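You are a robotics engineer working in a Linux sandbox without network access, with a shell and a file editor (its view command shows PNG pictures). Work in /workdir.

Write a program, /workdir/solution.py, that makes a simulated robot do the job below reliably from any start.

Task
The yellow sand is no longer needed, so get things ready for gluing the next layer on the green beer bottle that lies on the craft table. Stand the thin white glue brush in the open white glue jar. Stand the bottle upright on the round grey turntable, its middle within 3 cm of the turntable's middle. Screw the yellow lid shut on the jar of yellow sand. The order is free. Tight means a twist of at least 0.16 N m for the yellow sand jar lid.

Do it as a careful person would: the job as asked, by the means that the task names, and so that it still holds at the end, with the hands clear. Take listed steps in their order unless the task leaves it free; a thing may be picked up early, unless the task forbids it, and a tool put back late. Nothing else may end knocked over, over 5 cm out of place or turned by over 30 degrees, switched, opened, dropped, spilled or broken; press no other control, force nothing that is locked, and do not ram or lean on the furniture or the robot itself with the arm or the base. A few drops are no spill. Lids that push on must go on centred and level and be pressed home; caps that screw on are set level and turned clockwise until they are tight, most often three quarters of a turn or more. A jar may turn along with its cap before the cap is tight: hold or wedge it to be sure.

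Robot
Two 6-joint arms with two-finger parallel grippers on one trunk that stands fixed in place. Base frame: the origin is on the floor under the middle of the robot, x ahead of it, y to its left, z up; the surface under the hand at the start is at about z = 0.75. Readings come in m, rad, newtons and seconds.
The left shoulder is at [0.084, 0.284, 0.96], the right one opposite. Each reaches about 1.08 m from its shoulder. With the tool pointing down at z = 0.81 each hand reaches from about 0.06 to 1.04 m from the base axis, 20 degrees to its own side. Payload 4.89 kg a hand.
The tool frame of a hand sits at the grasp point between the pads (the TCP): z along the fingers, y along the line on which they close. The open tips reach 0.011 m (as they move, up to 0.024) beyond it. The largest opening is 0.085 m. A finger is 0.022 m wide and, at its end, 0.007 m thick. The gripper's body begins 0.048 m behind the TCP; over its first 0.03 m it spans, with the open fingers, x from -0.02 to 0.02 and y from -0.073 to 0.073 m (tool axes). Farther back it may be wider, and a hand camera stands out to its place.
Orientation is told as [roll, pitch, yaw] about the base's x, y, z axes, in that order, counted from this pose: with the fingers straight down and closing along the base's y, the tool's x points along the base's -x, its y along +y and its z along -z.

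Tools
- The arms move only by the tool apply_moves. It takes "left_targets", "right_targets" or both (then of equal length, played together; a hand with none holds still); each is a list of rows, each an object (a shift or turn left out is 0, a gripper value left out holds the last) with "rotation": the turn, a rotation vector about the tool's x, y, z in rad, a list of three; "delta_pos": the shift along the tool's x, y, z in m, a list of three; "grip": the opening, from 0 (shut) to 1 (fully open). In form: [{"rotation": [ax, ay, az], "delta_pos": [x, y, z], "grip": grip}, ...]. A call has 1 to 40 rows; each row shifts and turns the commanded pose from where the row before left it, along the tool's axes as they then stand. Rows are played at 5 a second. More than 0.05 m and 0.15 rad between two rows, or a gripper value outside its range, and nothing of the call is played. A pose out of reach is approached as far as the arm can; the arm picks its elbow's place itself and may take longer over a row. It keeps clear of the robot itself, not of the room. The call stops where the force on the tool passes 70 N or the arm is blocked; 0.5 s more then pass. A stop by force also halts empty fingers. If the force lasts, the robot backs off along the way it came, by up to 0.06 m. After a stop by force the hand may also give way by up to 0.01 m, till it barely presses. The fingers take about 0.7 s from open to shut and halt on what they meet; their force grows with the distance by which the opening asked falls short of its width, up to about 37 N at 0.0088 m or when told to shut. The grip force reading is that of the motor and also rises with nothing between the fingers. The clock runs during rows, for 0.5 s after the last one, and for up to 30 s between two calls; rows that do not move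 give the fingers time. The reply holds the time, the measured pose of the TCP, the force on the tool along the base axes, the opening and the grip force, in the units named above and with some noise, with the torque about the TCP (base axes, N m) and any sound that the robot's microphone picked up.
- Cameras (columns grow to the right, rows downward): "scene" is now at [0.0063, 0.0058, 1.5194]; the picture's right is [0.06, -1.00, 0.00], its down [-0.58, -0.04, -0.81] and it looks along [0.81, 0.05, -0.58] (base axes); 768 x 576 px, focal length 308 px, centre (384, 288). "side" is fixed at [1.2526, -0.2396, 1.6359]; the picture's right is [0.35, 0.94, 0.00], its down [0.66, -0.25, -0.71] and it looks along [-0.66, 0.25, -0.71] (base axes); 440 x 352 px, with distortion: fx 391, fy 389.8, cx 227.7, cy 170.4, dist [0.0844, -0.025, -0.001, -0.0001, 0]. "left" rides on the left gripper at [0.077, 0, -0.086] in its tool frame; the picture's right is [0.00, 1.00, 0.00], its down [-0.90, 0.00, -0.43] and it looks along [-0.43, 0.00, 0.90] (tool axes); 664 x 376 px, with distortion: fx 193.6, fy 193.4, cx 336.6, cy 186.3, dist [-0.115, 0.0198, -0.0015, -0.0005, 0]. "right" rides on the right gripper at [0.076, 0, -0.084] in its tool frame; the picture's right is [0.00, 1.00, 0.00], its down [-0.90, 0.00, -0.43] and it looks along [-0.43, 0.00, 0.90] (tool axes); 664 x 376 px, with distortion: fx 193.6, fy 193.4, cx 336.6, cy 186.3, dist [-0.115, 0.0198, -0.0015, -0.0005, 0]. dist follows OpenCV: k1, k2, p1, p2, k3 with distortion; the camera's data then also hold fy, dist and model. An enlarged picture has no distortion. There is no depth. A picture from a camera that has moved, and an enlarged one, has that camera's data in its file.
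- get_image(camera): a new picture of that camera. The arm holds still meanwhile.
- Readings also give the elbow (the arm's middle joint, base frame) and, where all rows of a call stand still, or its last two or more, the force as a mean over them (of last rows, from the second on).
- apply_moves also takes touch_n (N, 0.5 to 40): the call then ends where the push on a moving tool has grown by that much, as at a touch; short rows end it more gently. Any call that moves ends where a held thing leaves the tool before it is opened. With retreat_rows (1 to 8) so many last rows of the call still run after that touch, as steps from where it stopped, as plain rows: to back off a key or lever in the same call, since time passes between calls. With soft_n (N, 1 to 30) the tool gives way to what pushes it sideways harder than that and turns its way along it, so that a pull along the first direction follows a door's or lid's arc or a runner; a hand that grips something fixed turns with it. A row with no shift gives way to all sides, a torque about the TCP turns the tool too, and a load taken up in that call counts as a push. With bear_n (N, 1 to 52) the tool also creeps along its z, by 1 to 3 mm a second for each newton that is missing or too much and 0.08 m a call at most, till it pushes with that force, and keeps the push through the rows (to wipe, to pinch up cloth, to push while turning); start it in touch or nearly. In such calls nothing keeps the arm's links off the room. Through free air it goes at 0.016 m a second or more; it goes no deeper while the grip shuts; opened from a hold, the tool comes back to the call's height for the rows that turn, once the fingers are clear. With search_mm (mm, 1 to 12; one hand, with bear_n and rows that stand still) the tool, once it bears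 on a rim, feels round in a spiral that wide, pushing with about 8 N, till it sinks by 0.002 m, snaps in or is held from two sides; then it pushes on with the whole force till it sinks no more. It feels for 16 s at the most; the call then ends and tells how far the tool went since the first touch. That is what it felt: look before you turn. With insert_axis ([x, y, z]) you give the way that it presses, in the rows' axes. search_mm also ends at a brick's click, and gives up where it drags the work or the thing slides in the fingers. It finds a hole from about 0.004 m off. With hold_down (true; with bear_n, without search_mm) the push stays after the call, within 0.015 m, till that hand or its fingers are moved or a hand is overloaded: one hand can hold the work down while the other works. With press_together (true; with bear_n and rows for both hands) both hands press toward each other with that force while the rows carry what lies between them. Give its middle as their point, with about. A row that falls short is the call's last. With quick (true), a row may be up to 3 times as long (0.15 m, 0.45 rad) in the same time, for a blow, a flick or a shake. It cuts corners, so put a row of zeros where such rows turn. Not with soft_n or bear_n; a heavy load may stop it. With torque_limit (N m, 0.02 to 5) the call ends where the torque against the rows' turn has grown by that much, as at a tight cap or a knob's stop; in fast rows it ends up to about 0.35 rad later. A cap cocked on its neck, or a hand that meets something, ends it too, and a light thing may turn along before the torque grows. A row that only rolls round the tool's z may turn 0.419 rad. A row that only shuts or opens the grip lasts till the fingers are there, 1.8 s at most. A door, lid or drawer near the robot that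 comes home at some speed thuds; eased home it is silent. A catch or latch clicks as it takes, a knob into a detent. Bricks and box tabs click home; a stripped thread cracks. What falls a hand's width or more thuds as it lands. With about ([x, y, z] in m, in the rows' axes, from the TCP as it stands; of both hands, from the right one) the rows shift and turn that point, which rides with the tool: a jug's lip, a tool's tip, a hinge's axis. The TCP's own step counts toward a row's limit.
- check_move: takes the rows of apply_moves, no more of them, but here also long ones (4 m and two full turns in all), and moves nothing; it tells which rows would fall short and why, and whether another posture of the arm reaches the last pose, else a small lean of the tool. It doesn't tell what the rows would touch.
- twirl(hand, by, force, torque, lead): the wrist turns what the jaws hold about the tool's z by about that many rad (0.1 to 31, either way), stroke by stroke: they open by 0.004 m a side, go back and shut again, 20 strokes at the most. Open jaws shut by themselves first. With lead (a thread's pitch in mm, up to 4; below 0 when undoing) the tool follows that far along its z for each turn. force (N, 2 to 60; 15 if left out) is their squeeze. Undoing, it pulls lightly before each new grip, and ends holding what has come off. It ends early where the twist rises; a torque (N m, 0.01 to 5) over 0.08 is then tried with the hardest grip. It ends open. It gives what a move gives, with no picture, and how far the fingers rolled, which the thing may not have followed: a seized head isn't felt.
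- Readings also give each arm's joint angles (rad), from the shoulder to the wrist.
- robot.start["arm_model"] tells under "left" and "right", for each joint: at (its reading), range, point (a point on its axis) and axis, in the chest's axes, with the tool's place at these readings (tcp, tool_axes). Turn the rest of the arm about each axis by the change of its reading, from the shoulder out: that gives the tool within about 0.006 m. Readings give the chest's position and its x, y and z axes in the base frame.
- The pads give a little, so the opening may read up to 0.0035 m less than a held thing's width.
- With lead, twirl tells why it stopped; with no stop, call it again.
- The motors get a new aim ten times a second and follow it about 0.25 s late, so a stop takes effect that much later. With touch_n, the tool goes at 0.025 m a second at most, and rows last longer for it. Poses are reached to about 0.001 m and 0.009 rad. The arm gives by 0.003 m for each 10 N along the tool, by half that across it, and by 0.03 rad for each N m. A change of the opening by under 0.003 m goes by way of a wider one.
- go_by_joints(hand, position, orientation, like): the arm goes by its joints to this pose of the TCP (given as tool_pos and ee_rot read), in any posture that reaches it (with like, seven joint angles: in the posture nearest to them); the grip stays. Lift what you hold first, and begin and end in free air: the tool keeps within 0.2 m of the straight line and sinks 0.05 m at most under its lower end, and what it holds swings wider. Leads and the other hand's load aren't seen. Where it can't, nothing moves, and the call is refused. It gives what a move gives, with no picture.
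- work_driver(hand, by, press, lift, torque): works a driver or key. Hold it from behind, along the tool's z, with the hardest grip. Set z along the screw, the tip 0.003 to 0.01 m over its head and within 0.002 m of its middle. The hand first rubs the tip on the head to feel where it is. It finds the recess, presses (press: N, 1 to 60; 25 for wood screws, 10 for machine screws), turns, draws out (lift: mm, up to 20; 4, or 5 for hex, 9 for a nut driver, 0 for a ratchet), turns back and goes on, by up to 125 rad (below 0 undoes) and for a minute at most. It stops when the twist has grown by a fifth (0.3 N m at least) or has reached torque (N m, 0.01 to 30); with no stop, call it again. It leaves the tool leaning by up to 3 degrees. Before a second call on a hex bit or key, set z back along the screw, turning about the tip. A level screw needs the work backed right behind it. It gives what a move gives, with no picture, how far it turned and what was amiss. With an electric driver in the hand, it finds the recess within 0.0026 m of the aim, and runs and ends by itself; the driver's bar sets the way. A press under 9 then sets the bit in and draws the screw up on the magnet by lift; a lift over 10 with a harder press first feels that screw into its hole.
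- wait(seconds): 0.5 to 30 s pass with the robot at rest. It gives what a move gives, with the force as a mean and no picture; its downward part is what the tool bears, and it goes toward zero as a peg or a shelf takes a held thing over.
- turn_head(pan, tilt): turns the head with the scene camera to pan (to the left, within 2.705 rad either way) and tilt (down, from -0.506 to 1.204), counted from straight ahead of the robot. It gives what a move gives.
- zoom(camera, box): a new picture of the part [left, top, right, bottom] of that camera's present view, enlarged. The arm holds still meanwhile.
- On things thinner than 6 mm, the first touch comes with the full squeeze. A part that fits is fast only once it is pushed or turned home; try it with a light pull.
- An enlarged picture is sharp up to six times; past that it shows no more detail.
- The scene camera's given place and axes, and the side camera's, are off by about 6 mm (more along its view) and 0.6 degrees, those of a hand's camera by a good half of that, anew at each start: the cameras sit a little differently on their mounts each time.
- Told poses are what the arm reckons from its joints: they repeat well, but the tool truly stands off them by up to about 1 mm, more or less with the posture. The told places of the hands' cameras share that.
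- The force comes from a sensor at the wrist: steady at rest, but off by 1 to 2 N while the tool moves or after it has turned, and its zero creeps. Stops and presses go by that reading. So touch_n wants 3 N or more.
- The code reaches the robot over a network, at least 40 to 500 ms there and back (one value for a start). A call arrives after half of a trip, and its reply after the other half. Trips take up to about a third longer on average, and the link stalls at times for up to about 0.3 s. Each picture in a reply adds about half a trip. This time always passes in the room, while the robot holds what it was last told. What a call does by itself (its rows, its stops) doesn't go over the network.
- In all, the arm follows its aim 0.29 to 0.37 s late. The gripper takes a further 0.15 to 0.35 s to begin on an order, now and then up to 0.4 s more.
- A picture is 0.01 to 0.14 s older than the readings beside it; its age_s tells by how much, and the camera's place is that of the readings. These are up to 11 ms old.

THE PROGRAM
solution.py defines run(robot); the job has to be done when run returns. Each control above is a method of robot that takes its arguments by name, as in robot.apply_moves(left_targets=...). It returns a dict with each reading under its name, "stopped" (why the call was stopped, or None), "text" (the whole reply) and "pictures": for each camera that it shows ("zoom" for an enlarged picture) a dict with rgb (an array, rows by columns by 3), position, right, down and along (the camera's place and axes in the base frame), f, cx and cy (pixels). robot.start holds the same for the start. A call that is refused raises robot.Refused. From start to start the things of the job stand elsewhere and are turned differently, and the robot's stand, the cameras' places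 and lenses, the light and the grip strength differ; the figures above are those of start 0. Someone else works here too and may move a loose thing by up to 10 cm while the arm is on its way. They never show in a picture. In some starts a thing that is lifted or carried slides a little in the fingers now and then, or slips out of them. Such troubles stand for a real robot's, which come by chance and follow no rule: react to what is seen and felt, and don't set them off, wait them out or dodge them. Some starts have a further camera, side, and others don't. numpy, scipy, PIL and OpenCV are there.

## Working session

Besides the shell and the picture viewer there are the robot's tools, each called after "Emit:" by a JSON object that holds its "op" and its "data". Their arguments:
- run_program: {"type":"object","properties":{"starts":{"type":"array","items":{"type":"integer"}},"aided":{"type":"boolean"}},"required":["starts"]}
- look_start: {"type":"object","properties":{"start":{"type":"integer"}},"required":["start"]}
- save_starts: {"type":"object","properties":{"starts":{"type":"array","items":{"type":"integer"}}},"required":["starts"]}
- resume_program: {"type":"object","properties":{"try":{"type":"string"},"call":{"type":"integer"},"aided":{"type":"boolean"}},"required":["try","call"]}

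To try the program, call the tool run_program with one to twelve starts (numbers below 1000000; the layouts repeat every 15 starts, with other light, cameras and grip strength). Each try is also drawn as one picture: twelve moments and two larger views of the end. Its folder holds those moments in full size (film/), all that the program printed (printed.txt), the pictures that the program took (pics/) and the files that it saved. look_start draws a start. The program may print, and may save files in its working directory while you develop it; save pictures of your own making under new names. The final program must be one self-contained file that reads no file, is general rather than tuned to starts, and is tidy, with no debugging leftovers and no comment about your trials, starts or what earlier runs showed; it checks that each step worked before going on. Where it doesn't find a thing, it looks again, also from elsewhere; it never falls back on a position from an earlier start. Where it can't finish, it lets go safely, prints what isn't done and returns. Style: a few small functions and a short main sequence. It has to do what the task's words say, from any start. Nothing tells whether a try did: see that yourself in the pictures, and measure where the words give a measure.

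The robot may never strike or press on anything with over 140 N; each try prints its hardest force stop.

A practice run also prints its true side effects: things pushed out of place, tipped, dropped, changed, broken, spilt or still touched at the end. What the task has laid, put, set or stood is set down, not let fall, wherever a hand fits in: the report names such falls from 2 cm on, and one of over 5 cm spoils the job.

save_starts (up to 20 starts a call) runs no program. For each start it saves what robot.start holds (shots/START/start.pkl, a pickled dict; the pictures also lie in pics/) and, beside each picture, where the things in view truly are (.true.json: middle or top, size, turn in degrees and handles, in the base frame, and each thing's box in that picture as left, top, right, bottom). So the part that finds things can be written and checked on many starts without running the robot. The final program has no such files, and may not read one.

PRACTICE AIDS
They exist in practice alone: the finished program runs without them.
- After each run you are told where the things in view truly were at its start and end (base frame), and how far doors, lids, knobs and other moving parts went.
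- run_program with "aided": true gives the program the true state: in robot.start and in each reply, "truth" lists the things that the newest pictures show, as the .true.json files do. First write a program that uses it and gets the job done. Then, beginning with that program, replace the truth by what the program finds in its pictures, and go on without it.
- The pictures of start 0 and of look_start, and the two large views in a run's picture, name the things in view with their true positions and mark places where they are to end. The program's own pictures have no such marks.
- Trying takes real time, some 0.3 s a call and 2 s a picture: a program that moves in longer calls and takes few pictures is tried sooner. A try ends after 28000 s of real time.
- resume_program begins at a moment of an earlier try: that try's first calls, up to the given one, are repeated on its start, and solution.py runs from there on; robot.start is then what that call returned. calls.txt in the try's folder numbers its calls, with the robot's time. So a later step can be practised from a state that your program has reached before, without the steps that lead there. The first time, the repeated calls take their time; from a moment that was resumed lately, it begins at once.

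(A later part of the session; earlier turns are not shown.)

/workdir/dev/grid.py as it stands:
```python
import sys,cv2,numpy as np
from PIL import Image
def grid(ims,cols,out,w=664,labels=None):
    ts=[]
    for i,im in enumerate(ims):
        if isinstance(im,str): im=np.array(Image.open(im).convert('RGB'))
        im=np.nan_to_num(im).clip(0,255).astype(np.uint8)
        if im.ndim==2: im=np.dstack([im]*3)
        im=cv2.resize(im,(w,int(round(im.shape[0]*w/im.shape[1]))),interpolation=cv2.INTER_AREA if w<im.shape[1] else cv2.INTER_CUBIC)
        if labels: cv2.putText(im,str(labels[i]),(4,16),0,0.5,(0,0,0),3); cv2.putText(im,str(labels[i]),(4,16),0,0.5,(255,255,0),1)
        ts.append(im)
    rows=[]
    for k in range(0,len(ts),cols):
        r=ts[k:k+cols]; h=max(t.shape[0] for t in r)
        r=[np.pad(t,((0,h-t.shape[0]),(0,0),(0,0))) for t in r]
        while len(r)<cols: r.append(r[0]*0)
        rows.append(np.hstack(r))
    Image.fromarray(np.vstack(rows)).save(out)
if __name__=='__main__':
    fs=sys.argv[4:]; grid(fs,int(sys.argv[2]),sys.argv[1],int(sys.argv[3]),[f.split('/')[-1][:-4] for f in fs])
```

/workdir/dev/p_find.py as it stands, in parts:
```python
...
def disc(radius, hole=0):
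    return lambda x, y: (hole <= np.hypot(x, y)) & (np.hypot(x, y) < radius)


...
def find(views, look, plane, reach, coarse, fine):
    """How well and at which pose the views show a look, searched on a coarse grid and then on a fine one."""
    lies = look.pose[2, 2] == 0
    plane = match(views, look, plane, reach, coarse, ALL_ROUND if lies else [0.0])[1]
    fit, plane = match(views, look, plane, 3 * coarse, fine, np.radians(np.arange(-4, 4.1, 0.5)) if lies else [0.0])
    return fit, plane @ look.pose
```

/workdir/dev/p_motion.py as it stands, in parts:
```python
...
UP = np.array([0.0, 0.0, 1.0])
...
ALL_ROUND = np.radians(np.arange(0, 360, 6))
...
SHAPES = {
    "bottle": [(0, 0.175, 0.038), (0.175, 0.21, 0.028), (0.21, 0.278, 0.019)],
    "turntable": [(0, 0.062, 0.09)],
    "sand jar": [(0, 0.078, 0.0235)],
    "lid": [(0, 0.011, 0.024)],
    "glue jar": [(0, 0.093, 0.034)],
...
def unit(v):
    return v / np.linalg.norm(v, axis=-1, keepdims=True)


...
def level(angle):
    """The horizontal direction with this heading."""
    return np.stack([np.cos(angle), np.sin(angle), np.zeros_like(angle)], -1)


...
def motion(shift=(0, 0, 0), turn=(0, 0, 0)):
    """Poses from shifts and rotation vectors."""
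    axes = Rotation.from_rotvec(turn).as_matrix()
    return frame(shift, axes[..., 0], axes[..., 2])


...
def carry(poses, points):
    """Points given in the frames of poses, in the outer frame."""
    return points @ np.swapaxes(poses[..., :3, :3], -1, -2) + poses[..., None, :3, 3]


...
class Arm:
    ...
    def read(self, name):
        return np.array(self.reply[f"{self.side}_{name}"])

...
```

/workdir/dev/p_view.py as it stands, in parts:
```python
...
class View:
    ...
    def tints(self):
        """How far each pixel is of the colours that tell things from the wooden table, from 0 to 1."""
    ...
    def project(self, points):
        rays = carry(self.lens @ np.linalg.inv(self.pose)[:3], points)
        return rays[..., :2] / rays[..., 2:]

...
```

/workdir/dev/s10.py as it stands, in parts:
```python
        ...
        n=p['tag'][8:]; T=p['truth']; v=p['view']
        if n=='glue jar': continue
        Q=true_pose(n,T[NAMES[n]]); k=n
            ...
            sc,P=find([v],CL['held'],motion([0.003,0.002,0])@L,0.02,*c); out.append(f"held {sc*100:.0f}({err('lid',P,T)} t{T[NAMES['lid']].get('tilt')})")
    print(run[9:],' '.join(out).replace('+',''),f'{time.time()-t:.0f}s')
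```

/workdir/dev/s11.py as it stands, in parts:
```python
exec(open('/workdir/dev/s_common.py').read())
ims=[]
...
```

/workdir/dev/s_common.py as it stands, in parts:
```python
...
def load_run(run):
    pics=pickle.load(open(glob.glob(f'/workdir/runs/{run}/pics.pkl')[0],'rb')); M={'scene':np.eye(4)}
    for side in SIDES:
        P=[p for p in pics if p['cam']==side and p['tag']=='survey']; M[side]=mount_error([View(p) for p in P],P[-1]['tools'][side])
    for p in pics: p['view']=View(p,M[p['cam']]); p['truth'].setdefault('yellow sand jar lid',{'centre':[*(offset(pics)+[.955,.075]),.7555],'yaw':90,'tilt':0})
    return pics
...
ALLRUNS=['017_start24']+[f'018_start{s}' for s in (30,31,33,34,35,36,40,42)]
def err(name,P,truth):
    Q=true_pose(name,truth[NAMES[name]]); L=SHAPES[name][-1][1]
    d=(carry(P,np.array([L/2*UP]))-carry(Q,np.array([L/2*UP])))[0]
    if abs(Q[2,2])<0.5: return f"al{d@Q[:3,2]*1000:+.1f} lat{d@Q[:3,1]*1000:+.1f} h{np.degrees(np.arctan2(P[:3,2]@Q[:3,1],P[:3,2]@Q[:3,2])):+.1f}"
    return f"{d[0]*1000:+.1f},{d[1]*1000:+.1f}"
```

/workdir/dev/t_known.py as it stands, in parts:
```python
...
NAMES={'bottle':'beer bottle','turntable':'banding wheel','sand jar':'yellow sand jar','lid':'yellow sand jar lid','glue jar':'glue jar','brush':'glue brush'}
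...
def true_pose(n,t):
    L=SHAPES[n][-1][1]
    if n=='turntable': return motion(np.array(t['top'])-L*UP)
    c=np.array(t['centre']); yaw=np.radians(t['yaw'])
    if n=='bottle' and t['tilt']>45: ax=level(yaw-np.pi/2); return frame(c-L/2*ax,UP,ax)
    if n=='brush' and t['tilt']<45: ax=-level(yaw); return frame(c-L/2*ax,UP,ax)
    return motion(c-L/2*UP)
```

View /workdir/out/a.png

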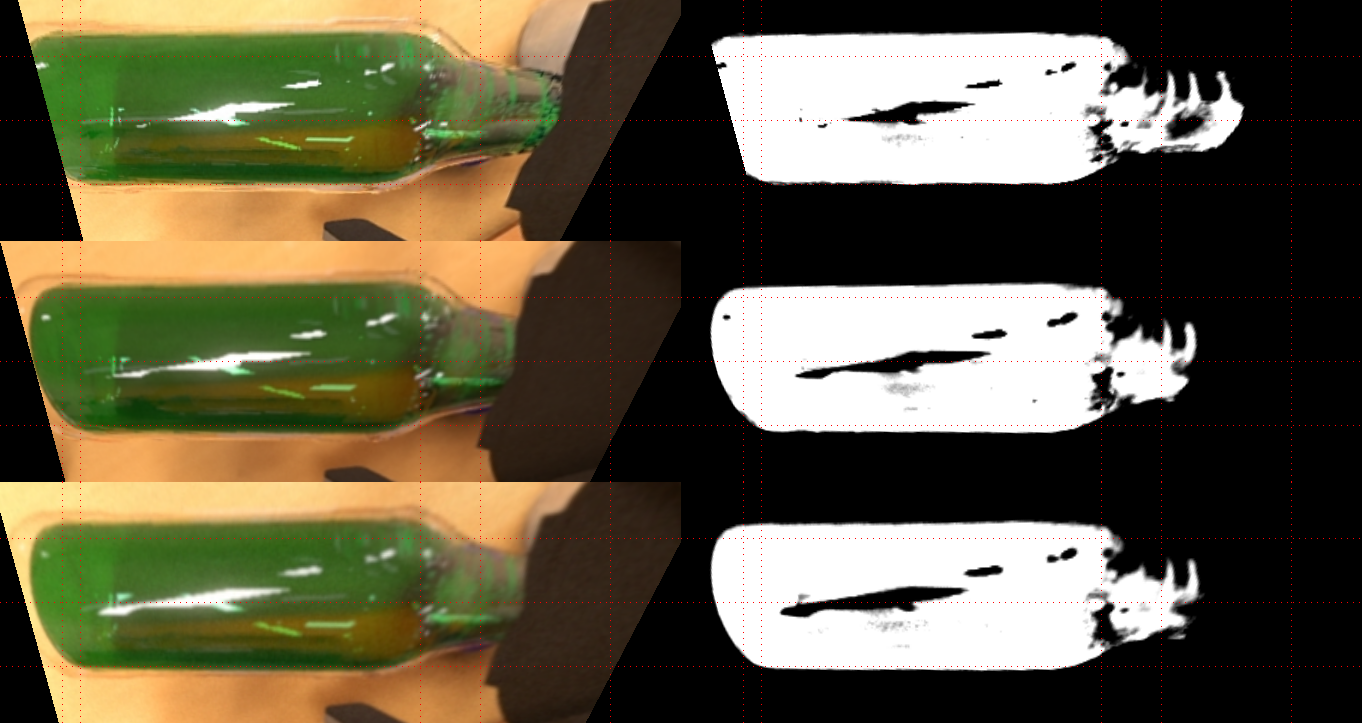

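```bash
cd /workdir; grep -h -H -E "SLIDE|MOVED|LEFT" runs/01[678]*/printed.txt | sed 's/runs\///; s/\/printed.txt//; s/ tools.*//' | cut -c1-150 | head -70
```

```text
016_start16:  [5] MOVED banding wheel [ 0.585 -0.355  0.812] -> [ 0.585 -0.355  0.773] yaw 90.0 tilt 0
016_start16:  [5] MOVED banding wheel [ 0.585 -0.355  0.773] -> [ 0.585 -0.355  0.812] yaw 90.0 tilt None
016_start16:  [5] MOVED banding wheel [ 0.585 -0.355  0.812] -> [ 0.585 -0.355  0.773] yaw 90.0 tilt 0
016_start16:  [9] MOVED banding wheel [ 0.585 -0.355  0.773] -> [ 0.585 -0.355  0.812] yaw 90.0 tilt None
016_start16:  [130] SLIDE yellow sand jar lid by [ 3.7  0.9 -0.1] at [ 0.621 -0.099  1.133] tilt 1
016_start16:  [154] SLIDE yellow sand jar by [ 1.8  0.6 -1.3] at [ 0.62  -0.099  1.096] tilt 1
016_start16:  [238] SLIDE beer bottle by [ 2.6 -0.   2.2] at [ 0.478 -0.199  1.187] tilt 30
016_start16:  [243] SLIDE beer bottle by [4.3 0.6 1.4] at [ 0.587 -0.354  0.993] tilt 23
016_start16:  [243] MOVED banding wheel [ 0.585 -0.355  0.812] -> [ 0.585 -0.355  0.773] yaw 90.0 tilt 0
016_start16:  [243] MOVED banding wheel [ 0.585 -0.355  0.773] -> [ 0.585 -0.355  0.812] yaw 90.0 tilt None
016_start16:  [243] MOVED banding wheel [ 0.585 -0.355  0.812] -> [ 0.585 -0.355  0.773] yaw 90.0 tilt 0
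016_start17:  [139] SLIDE yellow sand jar lid by [ 3.  -0.1 -0.1] at [0.62  0.101 1.135] tilt 1
016_start17:  [259] MOVED banding wheel [ 0.635 -0.355  0.812] -> [ 0.635 -0.355  0.773] yaw 90.0 tilt 0
016_start17:  [259] MOVED banding wheel [ 0.635 -0.355  0.773] -> [ 0.635 -0.355  0.812] yaw 90.0 tilt None
016_start17:  [259] MOVED banding wheel [ 0.635 -0.355  0.812] -> [ 0.635 -0.355  0.773] yaw 90.0 tilt 0
016_start23:  [5] MOVED banding wheel [ 0.635 -0.355  0.812] -> [ 0.635 -0.355  0.773] yaw 90.0 tilt 0
016_start23:  [5] MOVED banding wheel [ 0.635 -0.355  0.773] -> [ 0.635 -0.355  0.812] yaw 90.0 tilt None
016_start23:  [5] MOVED banding wheel [ 0.635 -0.355  0.812] -> [ 0.635 -0.355  0.773] yaw 90.0 tilt 0
016_start23:  [9] MOVED banding wheel [ 0.635 -0.355  0.773] -> [ 0.635 -0.355  0.812] yaw 90.0 tilt None
016_start23:  [130] SLIDE yellow sand jar by [ 1.1  0.3 -2.1] at [ 0.618 -0.099  1.098] tilt 1
016_start23:  [130] SLIDE yellow sand jar lid by [ 3.9  0.7 -0.8] at [ 0.619 -0.099  1.135] tilt 1
016_start23:  [228] MOVED banding wheel [ 0.635 -0.355  0.812] -> [ 0.635 -0.355  0.773] yaw 90.0 tilt 0
016_start23:  [228] MOVED banding wheel [ 0.635 -0.355  0.773] -> [ 0.635 -0.355  0.812] yaw 90.0 tilt None
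016_start23:  [228] MOVED banding wheel [ 0.635 -0.355  0.812] -> [ 0.635 -0.355  0.773] yaw 90.0 tilt 0
016_start24:  [5] MOVED banding wheel [ 0.635 -0.405  0.812] -> [ 0.635 -0.405  0.773] yaw 90.0 tilt 0
016_start24:  [5] MOVED banding wheel [ 0.635 -0.405  0.773] -> [ 0.635 -0.405  0.812] yaw 90.0 tilt None
016_start24:  [5] MOVED banding wheel [ 0.635 -0.405  0.812] -> [ 0.635 -0.405  0.773] yaw 90.0 tilt 0
016_start24:  [9] MOVED banding wheel [ 0.635 -0.405  0.773] -> [ 0.635 -0.405  0.812] yaw 90.0 tilt None
016_start24:  [137] SLIDE yellow sand jar lid by [3.  0.  0.4] at [0.62  0.1   1.135] tilt 2
016_start24:  [153] SLIDE yellow sand jar by [ 1.3 -0.2 -2.3] at [0.618 0.1   1.098] tilt 2
016_start24:  [257] SLIDE beer bottle by [ 5.5 -0.8  1.9] at [ 0.636 -0.405  0.997] tilt 1
016_start24:  [257] MOVED banding wheel [ 0.635 -0.405  0.812] -> [ 0.635 -0.405  0.773] yaw 90.0 tilt 0
016_start24:  [257] MOVED banding wheel [ 0.635 -0.405  0.773] -> [ 0.635 -0.405  0.812] yaw 90.0 tilt None
016_start24:  [257] MOVED banding wheel [ 0.635 -0.405  0.812] -> [ 0.635 -0.405  0.773] yaw 90.0 tilt 0
016_start26:  [4] MOVED banding wheel [ 0.685 -0.355  0.812] -> [ 0.685 -0.355  0.773] yaw 90.0 tilt 0
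016_start26:  [4] MOVED banding wheel [ 0.685 -0.355  0.773] -> [ 0.685 -0.355  0.812] yaw 90.0 tilt None
016_start26:  [4] MOVED banding wheel [ 0.685 -0.355  0.812] -> [ 0.685 -0.355  0.773] yaw 90.0 tilt 0
016_start26:  [9] MOVED banding wheel [ 0.685 -0.355  0.773] -> [ 0.685 -0.355  0.812] yaw 90.0 tilt None
016_start26:  [132] SLIDE yellow sand jar by [ 0.9 -0.5 -2.5] at [0.62  0.099 1.098] tilt 0
016_start26:  [132] SLIDE yellow sand jar lid by [ 2.7 -1.1 -0.4] at [0.621 0.099 1.135] tilt 0
016_start26:  [242] SLIDE beer bottle by [5.6 0.7 1.7] at [ 0.577 -0.199  1.185] tilt 30
016_start26:  [247] MOVED banding wheel [ 0.685 -0.355  0.812] -> [ 0.685 -0.355  0.773] yaw 90.0 tilt 0
016_start26:  [247] MOVED banding wheel [ 0.685 -0.355  0.773] -> [ 0.685 -0.355  0.812] yaw 90.0 tilt None
016_start26:  [247] MOVED banding wheel [ 0.685 -0.355  0.812] -> [ 0.685 -0.355  0.773] yaw 90.0 tilt 0
016_start27:  [5] MOVED banding wheel [ 0.585 -0.405  0.812] -> [ 0.585 -0.405  0.773] yaw 90.0 tilt 0
016_start27:  [5] MOVED banding wheel [ 0.585 -0.405  0.773] -> [ 0.585 -0.405  0.812] yaw 90.0 tilt None
016_start27:  [5] MOVED banding wheel [ 0.585 -0.405  0.812] -> [ 0.585 -0.405  0.773] yaw 90.0 tilt 0
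016_start27:  [10] MOVED banding wheel [ 0.585 -0.405  0.773] -> [ 0.585 -0.405  0.812] yaw 90.0 tilt None
016_start27:  [45] SLIDE yellow sand jar lid by [ 2.1 -1.4 -0.2] at [ 0.784 -0.03   0.952] tilt 13
016_start27:  [56] SLIDE yellow sand jar lid by [-2.  -1.7 -0.9] at [ 0.735 -0.019  0.859] tilt 3
016_start27:  [150] SLIDE yellow sand jar by [ 2.  -0.5 -2.1] at [0.618 0.099 1.097] tilt 3
016_start27:  [150] SLIDE yellow sand jar lid by [ 3.7 -1.1  0. ] at [0.62  0.099 1.134] tilt 3
016_start27:  [269] SLIDE beer bottle by [6.7 0.7 1.9] at [ 0.585 -0.406  0.994] tilt 2
016_start27:  [269] MOVED banding wheel [ 0.585 -0.405  0.812] -> [ 0.585 -0.405  0.773] yaw 90.0 tilt 0
016_start27:  [269] MOVED banding wheel [ 0.585 -0.405  0.773] -> [ 0.585 -0.405  0.812] yaw 90.0 tilt None
016_start27:  [269] MOVED banding wheel [ 0.585 -0.405  0.812] -> [ 0.585 -0.405  0.773] yaw 90.0 tilt 0
016_start28:  [5] MOVED banding wheel [ 0.635 -0.355  0.812] -> [ 0.635 -0.355  0.773] yaw 90.0 tilt 0
016_start28:  [5] MOVED banding wheel [ 0.635 -0.355  0.773] -> [ 0.635 -0.355  0.812] yaw 90.0 tilt None
016_start28:  [5] MOVED banding wheel [ 0.635 -0.355  0.812] -> [ 0.635 -0.355  0.773] yaw 90.0 tilt 0
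016_start28:  [10] MOVED banding wheel [ 0.635 -0.355  0.773] -> [ 0.635 -0.355  0.812] yaw 90.0 tilt None
016_start28:  [135] SLIDE yellow sand jar lid by [3.1 0.  0.4] at [0.62  0.1   1.135] tilt 2
016_start28:  [242] MOVED banding wheel [ 0.635 -0.355  0.812] -> [ 0.635 -0.355  0.773] yaw 90.0 tilt 0
016_start28:  [242] MOVED banding wheel [ 0.635 -0.355  0.773] -> [ 0.635 -0.355  0.812] yaw 90.0 tilt None
016_start28:  [242] MOVED banding wheel [ 0.635 -0.355  0.812] -> [ 0.635 -0.355  0.773] yaw 90.0 tilt 0
016_start29:  [4] MOVED banding wheel [ 0.635 -0.305  0.812] -> [ 0.635 -0.305  0.773] yaw 90.0 tilt 0
016_start29:  [4] MOVED banding wheel [ 0.635 -0.305  0.773] -> [ 0.635 -0.305  0.812] yaw 90.0 tilt None
016_start29:  [4] MOVED banding wheel [ 0.635 -0.305  0.812] -> [ 0.635 -0.305  0.773] yaw 90.0 tilt 0
016_start29:  [9] MOVED banding wheel [ 0.635 -0.305  0.773] -> [ 0.635 -0.305  0.812] yaw 90.0 tilt None
016_start29:  [136] SLIDE yellow sand jar lid by [ 4.2 -0.8 -1.6] at [0.62  0.099 1.134] tilt 1
016_start29:  [245] MOVED banding wheel [ 0.635 -0.305  0.812] -> [ 0.635 -0.305  0.773] yaw 90.0 tilt 0
```

```bash
cd /workdir; grep -h -H -E "SLIDE|MOVED|LEFT" runs/01[678]*/printed.txt | grep -v -E "banding|0\.6[12][0-9]* +-?0\.(099|1|101|098) " | sed 's/runs\///; s/\/printed.txt//; s/ tools.*//; s/yellow sand //' | cut -c1-110 | tail -n +9
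```

```text
017_start24:  [102] LEFT HAND glue brush [0.582 0.305 0.845] -> [0.576 0.311 0.845] yaw -44.0 tilt 91
017_start24:  [104] MOVED glue brush [0.576 0.311 0.845] -> [0.568 0.314 0.837] yaw -36.0 tilt 103
017_start24:  [146] SLIDE beer bottle by [ 4.4 -0.3  0.6] at [ 0.634 -0.405  0.998] tilt 3
017_start24:  [153] LEFT HAND beer bottle [ 0.635 -0.406  0.952] -> [ 0.646 -0.404  0.951] yaw 136.0 tilt 0
018_start34:  [86] SLIDE jar lid by [0.1 1.  3.8] at [0.793 0.04  0.908] tilt 15
018_start34:  [316] SLIDE beer bottle by [9.7 0.3 2.6] at [ 0.585 -0.353  0.989] tilt 4
018_start35:  [85] SLIDE jar lid by [-2.2  0.   4.1] at [0.779 0.185 0.865] tilt 3
018_start35:  [94] SLIDE jar lid by [-1.7  0.2  1.9] at [0.81  0.133 0.833] tilt 3
018_start35:  [135] MOVED jar [0.807 0.136 0.795] -> [0.807 0.137 0.79 ] yaw -163.0 tilt 3
018_start36:  [315] SLIDE glue brush by [1.1 0.1 2.1] at [0.578 0.353 0.965] tilt 89
018_start36:  [373] SLIDE beer bottle by [2.1 1.2 1.2] at [ 0.634 -0.354  0.995] tilt 1
018_start40:  [318] SLIDE beer bottle by [2.3 0.  0.4] at [ 0.48  -0.201  1.188] tilt 32
018_start40:  [322] SLIDE beer bottle by [2.2 0.2 0.5] at [ 0.586 -0.354  0.995] tilt 6
018_start40:  [328] LEFT HAND beer bottle [ 0.584 -0.356  0.954] -> [ 0.608 -0.349  0.951] yaw 134.0 tilt 0
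```

```bash
cd /workdir; cat > dev/p_fit.py <<'E'
def settle(view, image, pose, edges, freedoms):
    """Move a pose by its freedoms (rows of shift and turn) till its edges best part bright from dark in an image of the view."""
    for share in (1, 0.5, 0.25, 0.1, 0.04):
        points, ways = edges(carry(np.linalg.inv(pose), view.pose[:3, 3])[0])
        moves = share * np.array(list(product(range(-4, 5), repeat=len(freedoms)))) @ freedoms
        poses = pose @ motion(moves[:, :3], moves[:, 3:])
        pixels = (view.project(carry(poses, points + sign * max(0.003 * share, 0.0008) * ways)) for sign in (-1, 1))
        inner, outer = (ndimage.map_coordinates(image, part.T[::-1], order=1, cval=np.nan) for part in pixels)
        contrast = np.nan_to_num(inner - outer).mean(0)
        pose = poses[np.argmax(contrast)]
    return contrast.max(), pose


def cylinder_edges(low, high, radius):
    """For an eye's place: points on a cylinder's outline and the ways outward."""
    def edges(eye):
        heading, half = np.arctan2(eye[1], eye[0]), np.arccos(min(radius / np.hypot(*eye[:2]), 1))
        ring, near = level(heading + ALL_ROUND), np.cos(ALL_ROUND) > np.cos(half)
        parts = [(z, way, sign) for z, sign in ((low, -1), (high, 1)) for way in ring[near != (sign * (eye[2] - z) > 0)]]
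        parts += [(z, level(heading + side * half), 0) for z in np.arange(low, high, radius / 10) for side in (-1, 1)]
        return np.array([(radius * way + z * UP, unit(way + sign * UP)) for z, way, sign in parts]).swapaxes(0, 1)
    return edges
E
cat > dev/s12.py <<'E'
exec(open('/workdir/dev/s_common.py').read()); exec(open('/workdir/dev/p_fit.py').read())
import os
R=float(os.environ.get('R',0.0237))
OPEN=Look(0.024,[("pale",0.078,disc(0.0215,0.0185))])
def terr(P,name,T,tool):
    Q=true_pose(name,T[NAMES[name]]); L=SHAPES[name][-1][1]
    d=(carry(P,np.array([L/2*UP]))-carry(Q,np.array([L/2*UP])))[0]; y=tool[:3,1]; a=np.cross(y,UP); a*=np.sign(a@tool[:3,2])
    return np.array([d@a,d@y,d[2]])*1000
S=np.eye(6)
f=lambda e:','.join(f'{x:.1f}' for x in e)
for run in sys.argv[1:] or ALLRUNS[1:]:
    pics=load_run(run); out=[]; t=time.time()
    for p in pics:
        if not p['tag'].startswith('inspect') or p['cam']=='scene': continue
        n=p['tag'][8:]; T=p['truth']; v=p['view']; tool=p['tools'][p['cam']]
        if n in('glue jar','brush'): continue
        Q=true_pose(n,T[NAMES[n]]); L=true_pose('lid',T[NAMES['lid']]); off=motion([0.003,-0.002,0])
        if n=='lid':
            sc,P=settle(v,v.tints['yellow'],off@Q,cylinder_edges(0,0.011,R),0.002*S[:2]); out.append(f"lid {sc*100:.0f}({f(terr(P,n,T,tool)[:2])})")
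        elif n=='sand jar' and np.linalg.norm((L-Q)[:2,3])>0.01:
            sc,P=find([v],OPEN,off@Q,0.02,0.0015,0.0003); ej=terr(P,n,T,tool)
            sc,P=settle(v,v.tints['yellow'],off@L,cylinder_edges(0,0.011,R),0.002*S[:3]); el=terr(P,'lid',T,tool)
            out.append(f"| jar({f(ej[:2])}) held {sc*100:.0f}({f(el)} t{T[NAMES['lid']].get('tilt')}) REL({f((ej-el)[:2])}) |")
        elif n=='bottle':
            sc,P=settle(v,v.tints['green'],Q@motion([0,0.005,-0.015]),cylinder_edges(0.008,0.175,0.034),np.array([0.003*S[1],0.006*S[2],0.012*S[3]+0.012*0.09*S[1]]))
            out.append(f"bot {sc*100:.0f}({err(n,P,T)})")
    print(run[9:],' '.join(out).replace('+',''),f'{time.time()-t:.0f}s')
E
python dev/s12.py
```

```text
30 lid 76(-0.1,-1.5) lid 80(-0.3,-1.5) | jar(-1.2,-1.1) held 70(-0.8,-0.3,-2.3 t0) REL(-0.5,-0.8) | bot 38(al-0.3 lat3.1 h-0.2) bot 35(al-17.2 lat2.2 h0.9) 1s
31 lid 89(0.9,0.6) lid 95(1.3,0.8) | jar(-0.5,0.8) held 87(1.6,0.4,-2.6 t0) REL(-2.1,0.4) | bot 38(al3.2 lat-1.0 h-0.7) bot 43(al4.5 lat-1.4 h0.8) 0s
33 lid 79(2.5,-0.5) lid 79(2.2,-0.3) | jar(0.3,0.1) held 76(0.3,-0.6,-3.8 t0) REL(0.1,0.7) | bot 34(al2.1 lat-2.9 h0.7) bot 39(al2.5 lat-1.3 h-0.5) 0s
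34 lid 74(1.5,-1.5) lid 75(1.4,-1.3) | jar(0.9,0.2) held 85(-0.0,0.3,-3.1 t1) REL(1.0,-0.1) | bot 39(al-0.0 lat-0.5 h-0.9) bot 38(al0.6 lat-0.6 h-0.6) 0s
35 lid 77(-0.6,0.4) lid 77(-0.6,0.4) | jar(-1.7,0.4) held 84(-1.6,0.9,-3.1 t3) REL(-0.2,-0.5) | 0s
36 lid 81(0.7,-0.7) lid 82(1.1,-0.7) | jar(0.1,-0.6) held 87(0.7,-0.9,-2.4 t0) REL(-0.6,0.3) | bot 37(al2.6 lat-3.6 h0.2) bot 40(al3.2 lat-3.5 h0.3) 0s
40 lid 70(-1.3,-1.5) lid 71(-1.0,-1.5) | jar(-1.2,-0.5) held 58(-2.0,-0.5,-4.8 t0) REL(0.7,-0.0) | bot 37(al0.6 lat1.0 h-0.3) bot 41(al1.2 lat0.6 h-0.4) 0s
42 lid 78(0.9,1.9) lid 80(1.0,2.0) | jar(-1.0,0.7) held 85(-2.5,0.5,-4.5 t0) REL(1.6,0.2) | 0s
```

```bash
cd /workdir; R=0.0230 python dev/s12.py | sed 's/| bot.*//'; cat > dev/s13.py <<'E'
exec(open('/workdir/dev/s_common.py').read()); exec(open('/workdir/dev/p_fit.py').read())
ims=[]
for run in ALLRUNS[1:]:
    pics=load_run(run)
    p=[p for p in pics if p['tag']=='inspect sand jar'][0]; v=p['view']; T=p['truth']
    L=true_pose('lid',T[NAMES['lid']])
    sc,P=settle(v,v.tints['yellow'],L,cylinder_edges(0,0.011,0.023),0.002*np.eye(6)[:3])
    pts,_=cylinder_edges(0,0.011,0.023)(carry(np.linalg.inv(P),v.pose[:3,3])[0]); px=v.project(carry(P,pts))
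    c=px.mean(0).astype(int)
    for im in (v.rgb.copy(),np.dstack([v.tints['yellow']*255]*3)):
        im=np.pad(im,((0,100),(0,0),(0,0)))
        for u,w in px.round().astype(int): im[w,u]=(255,0,0)
        ims.append(im[c[1]-105:c[1]+105,c[0]-105:c[0]+105])
print(v.rgb.shape,v.lens)
grid(ims,6,'out/a.png',315)
E
python dev/s13.py
```

```text
30 lid 49(-0.5,-0.4) lid 54(-0.6,-0.7) | jar(-1.2,-1.1) held 71(0.4,-0.2,1.1 t0) REL(-1.6,-0.8) 
31 lid 51(1.5,1.6) lid 55(2.0,1.3) | jar(-0.5,0.8) held 87(2.4,0.5,-0.1 t0) REL(-2.8,0.3) 
33 lid 52(2.5,0.4) lid 59(2.4,0.2) | jar(0.3,0.1) held 76(1.8,-0.3,1.1 t0) REL(-1.4,0.4) 
34 lid 55(1.6,-0.6) lid 58(1.6,-1.5) | jar(0.9,0.2) held 85(1.7,0.2,0.5 t1) REL(-0.8,-0.0) 
35 lid 56(-0.5,1.2) lid 65(-0.4,0.6) | jar(-1.7,0.4) held 84(-0.4,0.9,0.4 t3) REL(-1.3,-0.5) | 0s
36 lid 53(0.5,0.2) lid 59(0.9,0.0) | jar(0.1,-0.6) held 87(2.1,-0.8,1.0 t0) REL(-2.0,0.2) 
40 lid 51(-1.1,-0.7) lid 56(-0.7,-1.2) | jar(-1.2,-0.5) held 59(-0.1,-0.5,-1.1 t0) REL(-1.2,-0.0) 
42 lid 61(1.0,2.4) lid 68(1.0,2.0) | jar(-1.0,0.7) held 84(-1.0,0.4,-1.9 t0) REL(0.0,0.3) | 0s
(377, 664, 3) [[333.    0.  329.7]
 [  0.  333.  207.8]
 [  0.    0.    1. ]]
```

View /workdir/out/a.png

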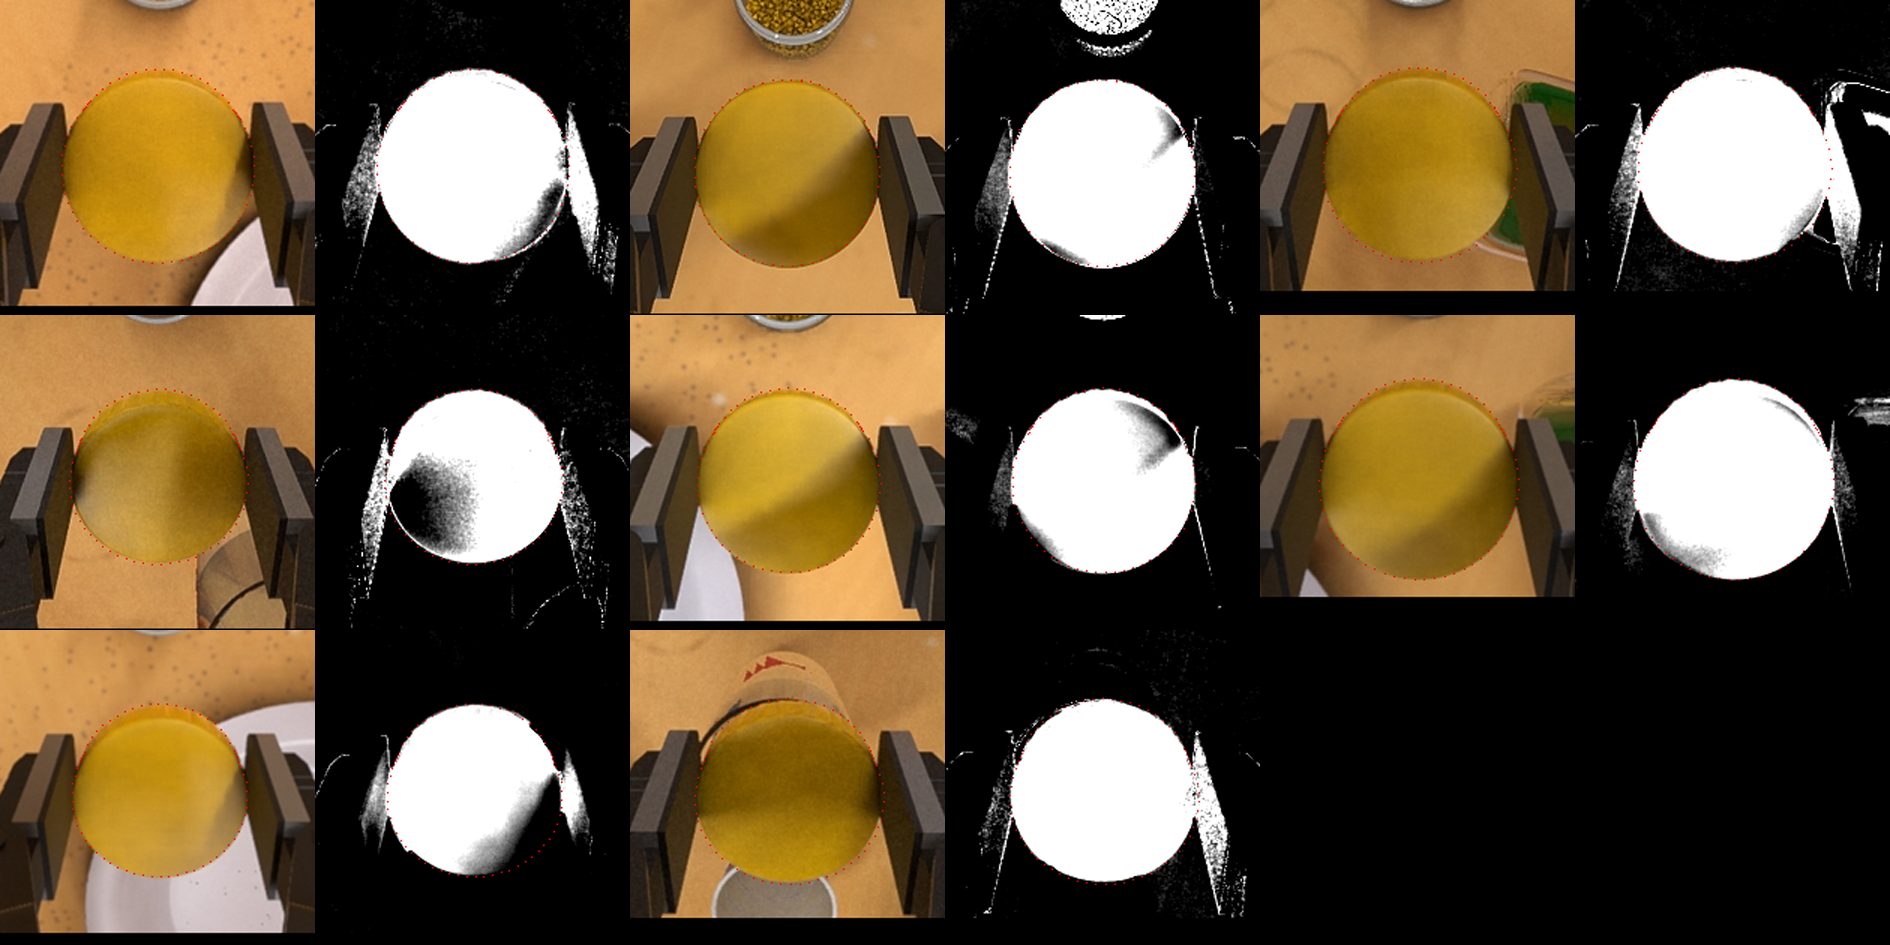

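```bash
cd /workdir; cat > dev/s14.py <<'E'
exec(open('/workdir/dev/s_common.py').read()); exec(open('/workdir/dev/p_fit.py').read())
def terr(P,name,T,tool):
    Q=true_pose(name,T[NAMES[name]]); L=SHAPES[name][-1][1]
    d=(carry(P,np.array([L/2*UP]))-carry(Q,np.array([L/2*UP])))[0]; y=tool[:3,1]; a=np.cross(y,UP); a*=np.sign(a@tool[:3,2])
    return np.array([d@a,d@y,d[2]])*1000
S=np.eye(6); D=[]
for run in ALLRUNS[1:]:
    pics=load_run(run); a=[p for p in pics if p['tag']=='inspect lid'][-1]; b=[p for p in pics if p['tag']=='inspect sand jar']
    T=b[0]['truth']; J=[terr(find([b[0]['view']],Look(0.024,[("pale",0.078,disc(*r))]),true_pose('sand jar',T[NAMES['sand jar']]),0.01,0.0015,0.0002)[1],'sand jar',T,b[0]['tools'][a['cam']]) for r in ((0.0215,0.0185),(0.0215,0),(0.021,0.019))]
    D.append((a,b[0],b[-1],J)); print(run,np.array(J)[:,:2].round(1).tolist(), b[0]['view'].pose[:3,3]-T[NAMES['sand jar']]['centre'],b[0]['tools'][a['cam']][2,2].round(2))
for hi,R in product((0.011,0.009,0.007),(0.0237,0.0234)):
    E=[]
    for a,b,c,J in D:
        row=[]
        for p in (a,b,c):
            L=true_pose('lid',p['truth'][NAMES['lid']]); v=p['view']
            sc,P=settle(v,v.tints['yellow'],motion([0.001,0.001,0.001])@L,cylinder_edges(0,hi,R),0.002*S[:3]); row.append(terr(P,'lid',p['truth'],p['tools'][p['cam']]))
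        E.append(np.r_[row[0],row[1],row[2],(J[0]-row[1])[:2]])
    print(hi,R,'mean',np.mean(E,0).round(1),'sd',np.std(E,0).round(1))
E
python dev/s14.py
```

```text
018_start30 [[-1.2, -1.1], [-1.2, -1.1], [-1.4, -1.0]] [0.007 0.021 0.204] -0.94
018_start31 [[-0.4, 0.8], [-0.2, 0.9], [0.1, 0.8]] [-0.018  0.032  0.211] -0.88
018_start33 [[0.4, -0.1], [0.4, -0.1], [0.1, -0.1]] [0.011 0.011 0.202] -0.94
018_start34 [[0.7, 0.0], [0.7, 0.0], [0.7, 0.0]] [0.    0.004 0.203] -0.98
018_start35 [[-1.7, 0.3], [-1.7, 0.3], [-1.7, 0.3]] [-0.01   0.018  0.204] -0.94
018_start36 [[0.1, -0.4], [0.4, -0.5], [0.1, -0.4]] [-0.006  0.013  0.198] -0.94
018_start40 [[-1.3, -0.5], [-1.3, -0.5], [-1.3, -0.5]] [-0.    -0.004  0.204] -0.98
018_start42 [[-0.8, 0.8], [-1.0, 0.7], [-0.8, 0.8]] [-0.001  0.002  0.234] -0.98
0.011 0.0237 mean [ 0.4 -0.3 -0.8 -0.5 -0.  -3.1 -0.7 -0.1 -1.9 -0.  -0. ] sd [1.1 1.2 0.6 1.4 0.6 0.9 1.2 0.6 0.8 1.  0.4]
0.011 0.0234 mean [ 0.9 -0.2  0.9  0.  -0.  -1.8  0.1 -0.1 -0.2 -0.6  0. ] sd [1.  1.2 0.8 1.3 0.6 1.3 1.2 0.7 0.9 0.9 0.5]
0.009 0.0237 mean [ 0.5 -0.3  1.3 -0.2  0.  -0.8 -0.4 -0.1  0.3 -0.3 -0. ] sd [1.  1.2 0.7 1.2 0.5 0.8 1.1 0.7 0.9 0.8 0.4]
0.009 0.0234 mean [ 1.1 -0.3  3.3  0.4  0.   0.8  0.3 -0.1  1.8 -0.9 -0. ] sd [1.  1.1 0.6 1.1 0.6 0.8 1.2 0.6 0.7 0.7 0.4]
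0.007 0.0237 mean [ 0.7 -0.2  3.1  0.2 -0.   1.4 -0.2 -0.1  2.3 -0.7  0. ] sd [1.1 1.2 0.8 1.  0.6 0.6 1.1 0.6 0.5 0.6 0.5]
0.007 0.0234 mean [ 1.4 -0.2  5.6  0.7 -0.   2.9  0.5 -0.1  4.  -1.2  0. ] sd [1.  1.2 0.4 1.  0.6 0.6 1.2 0.6 0.6 0.5 0.5]
```

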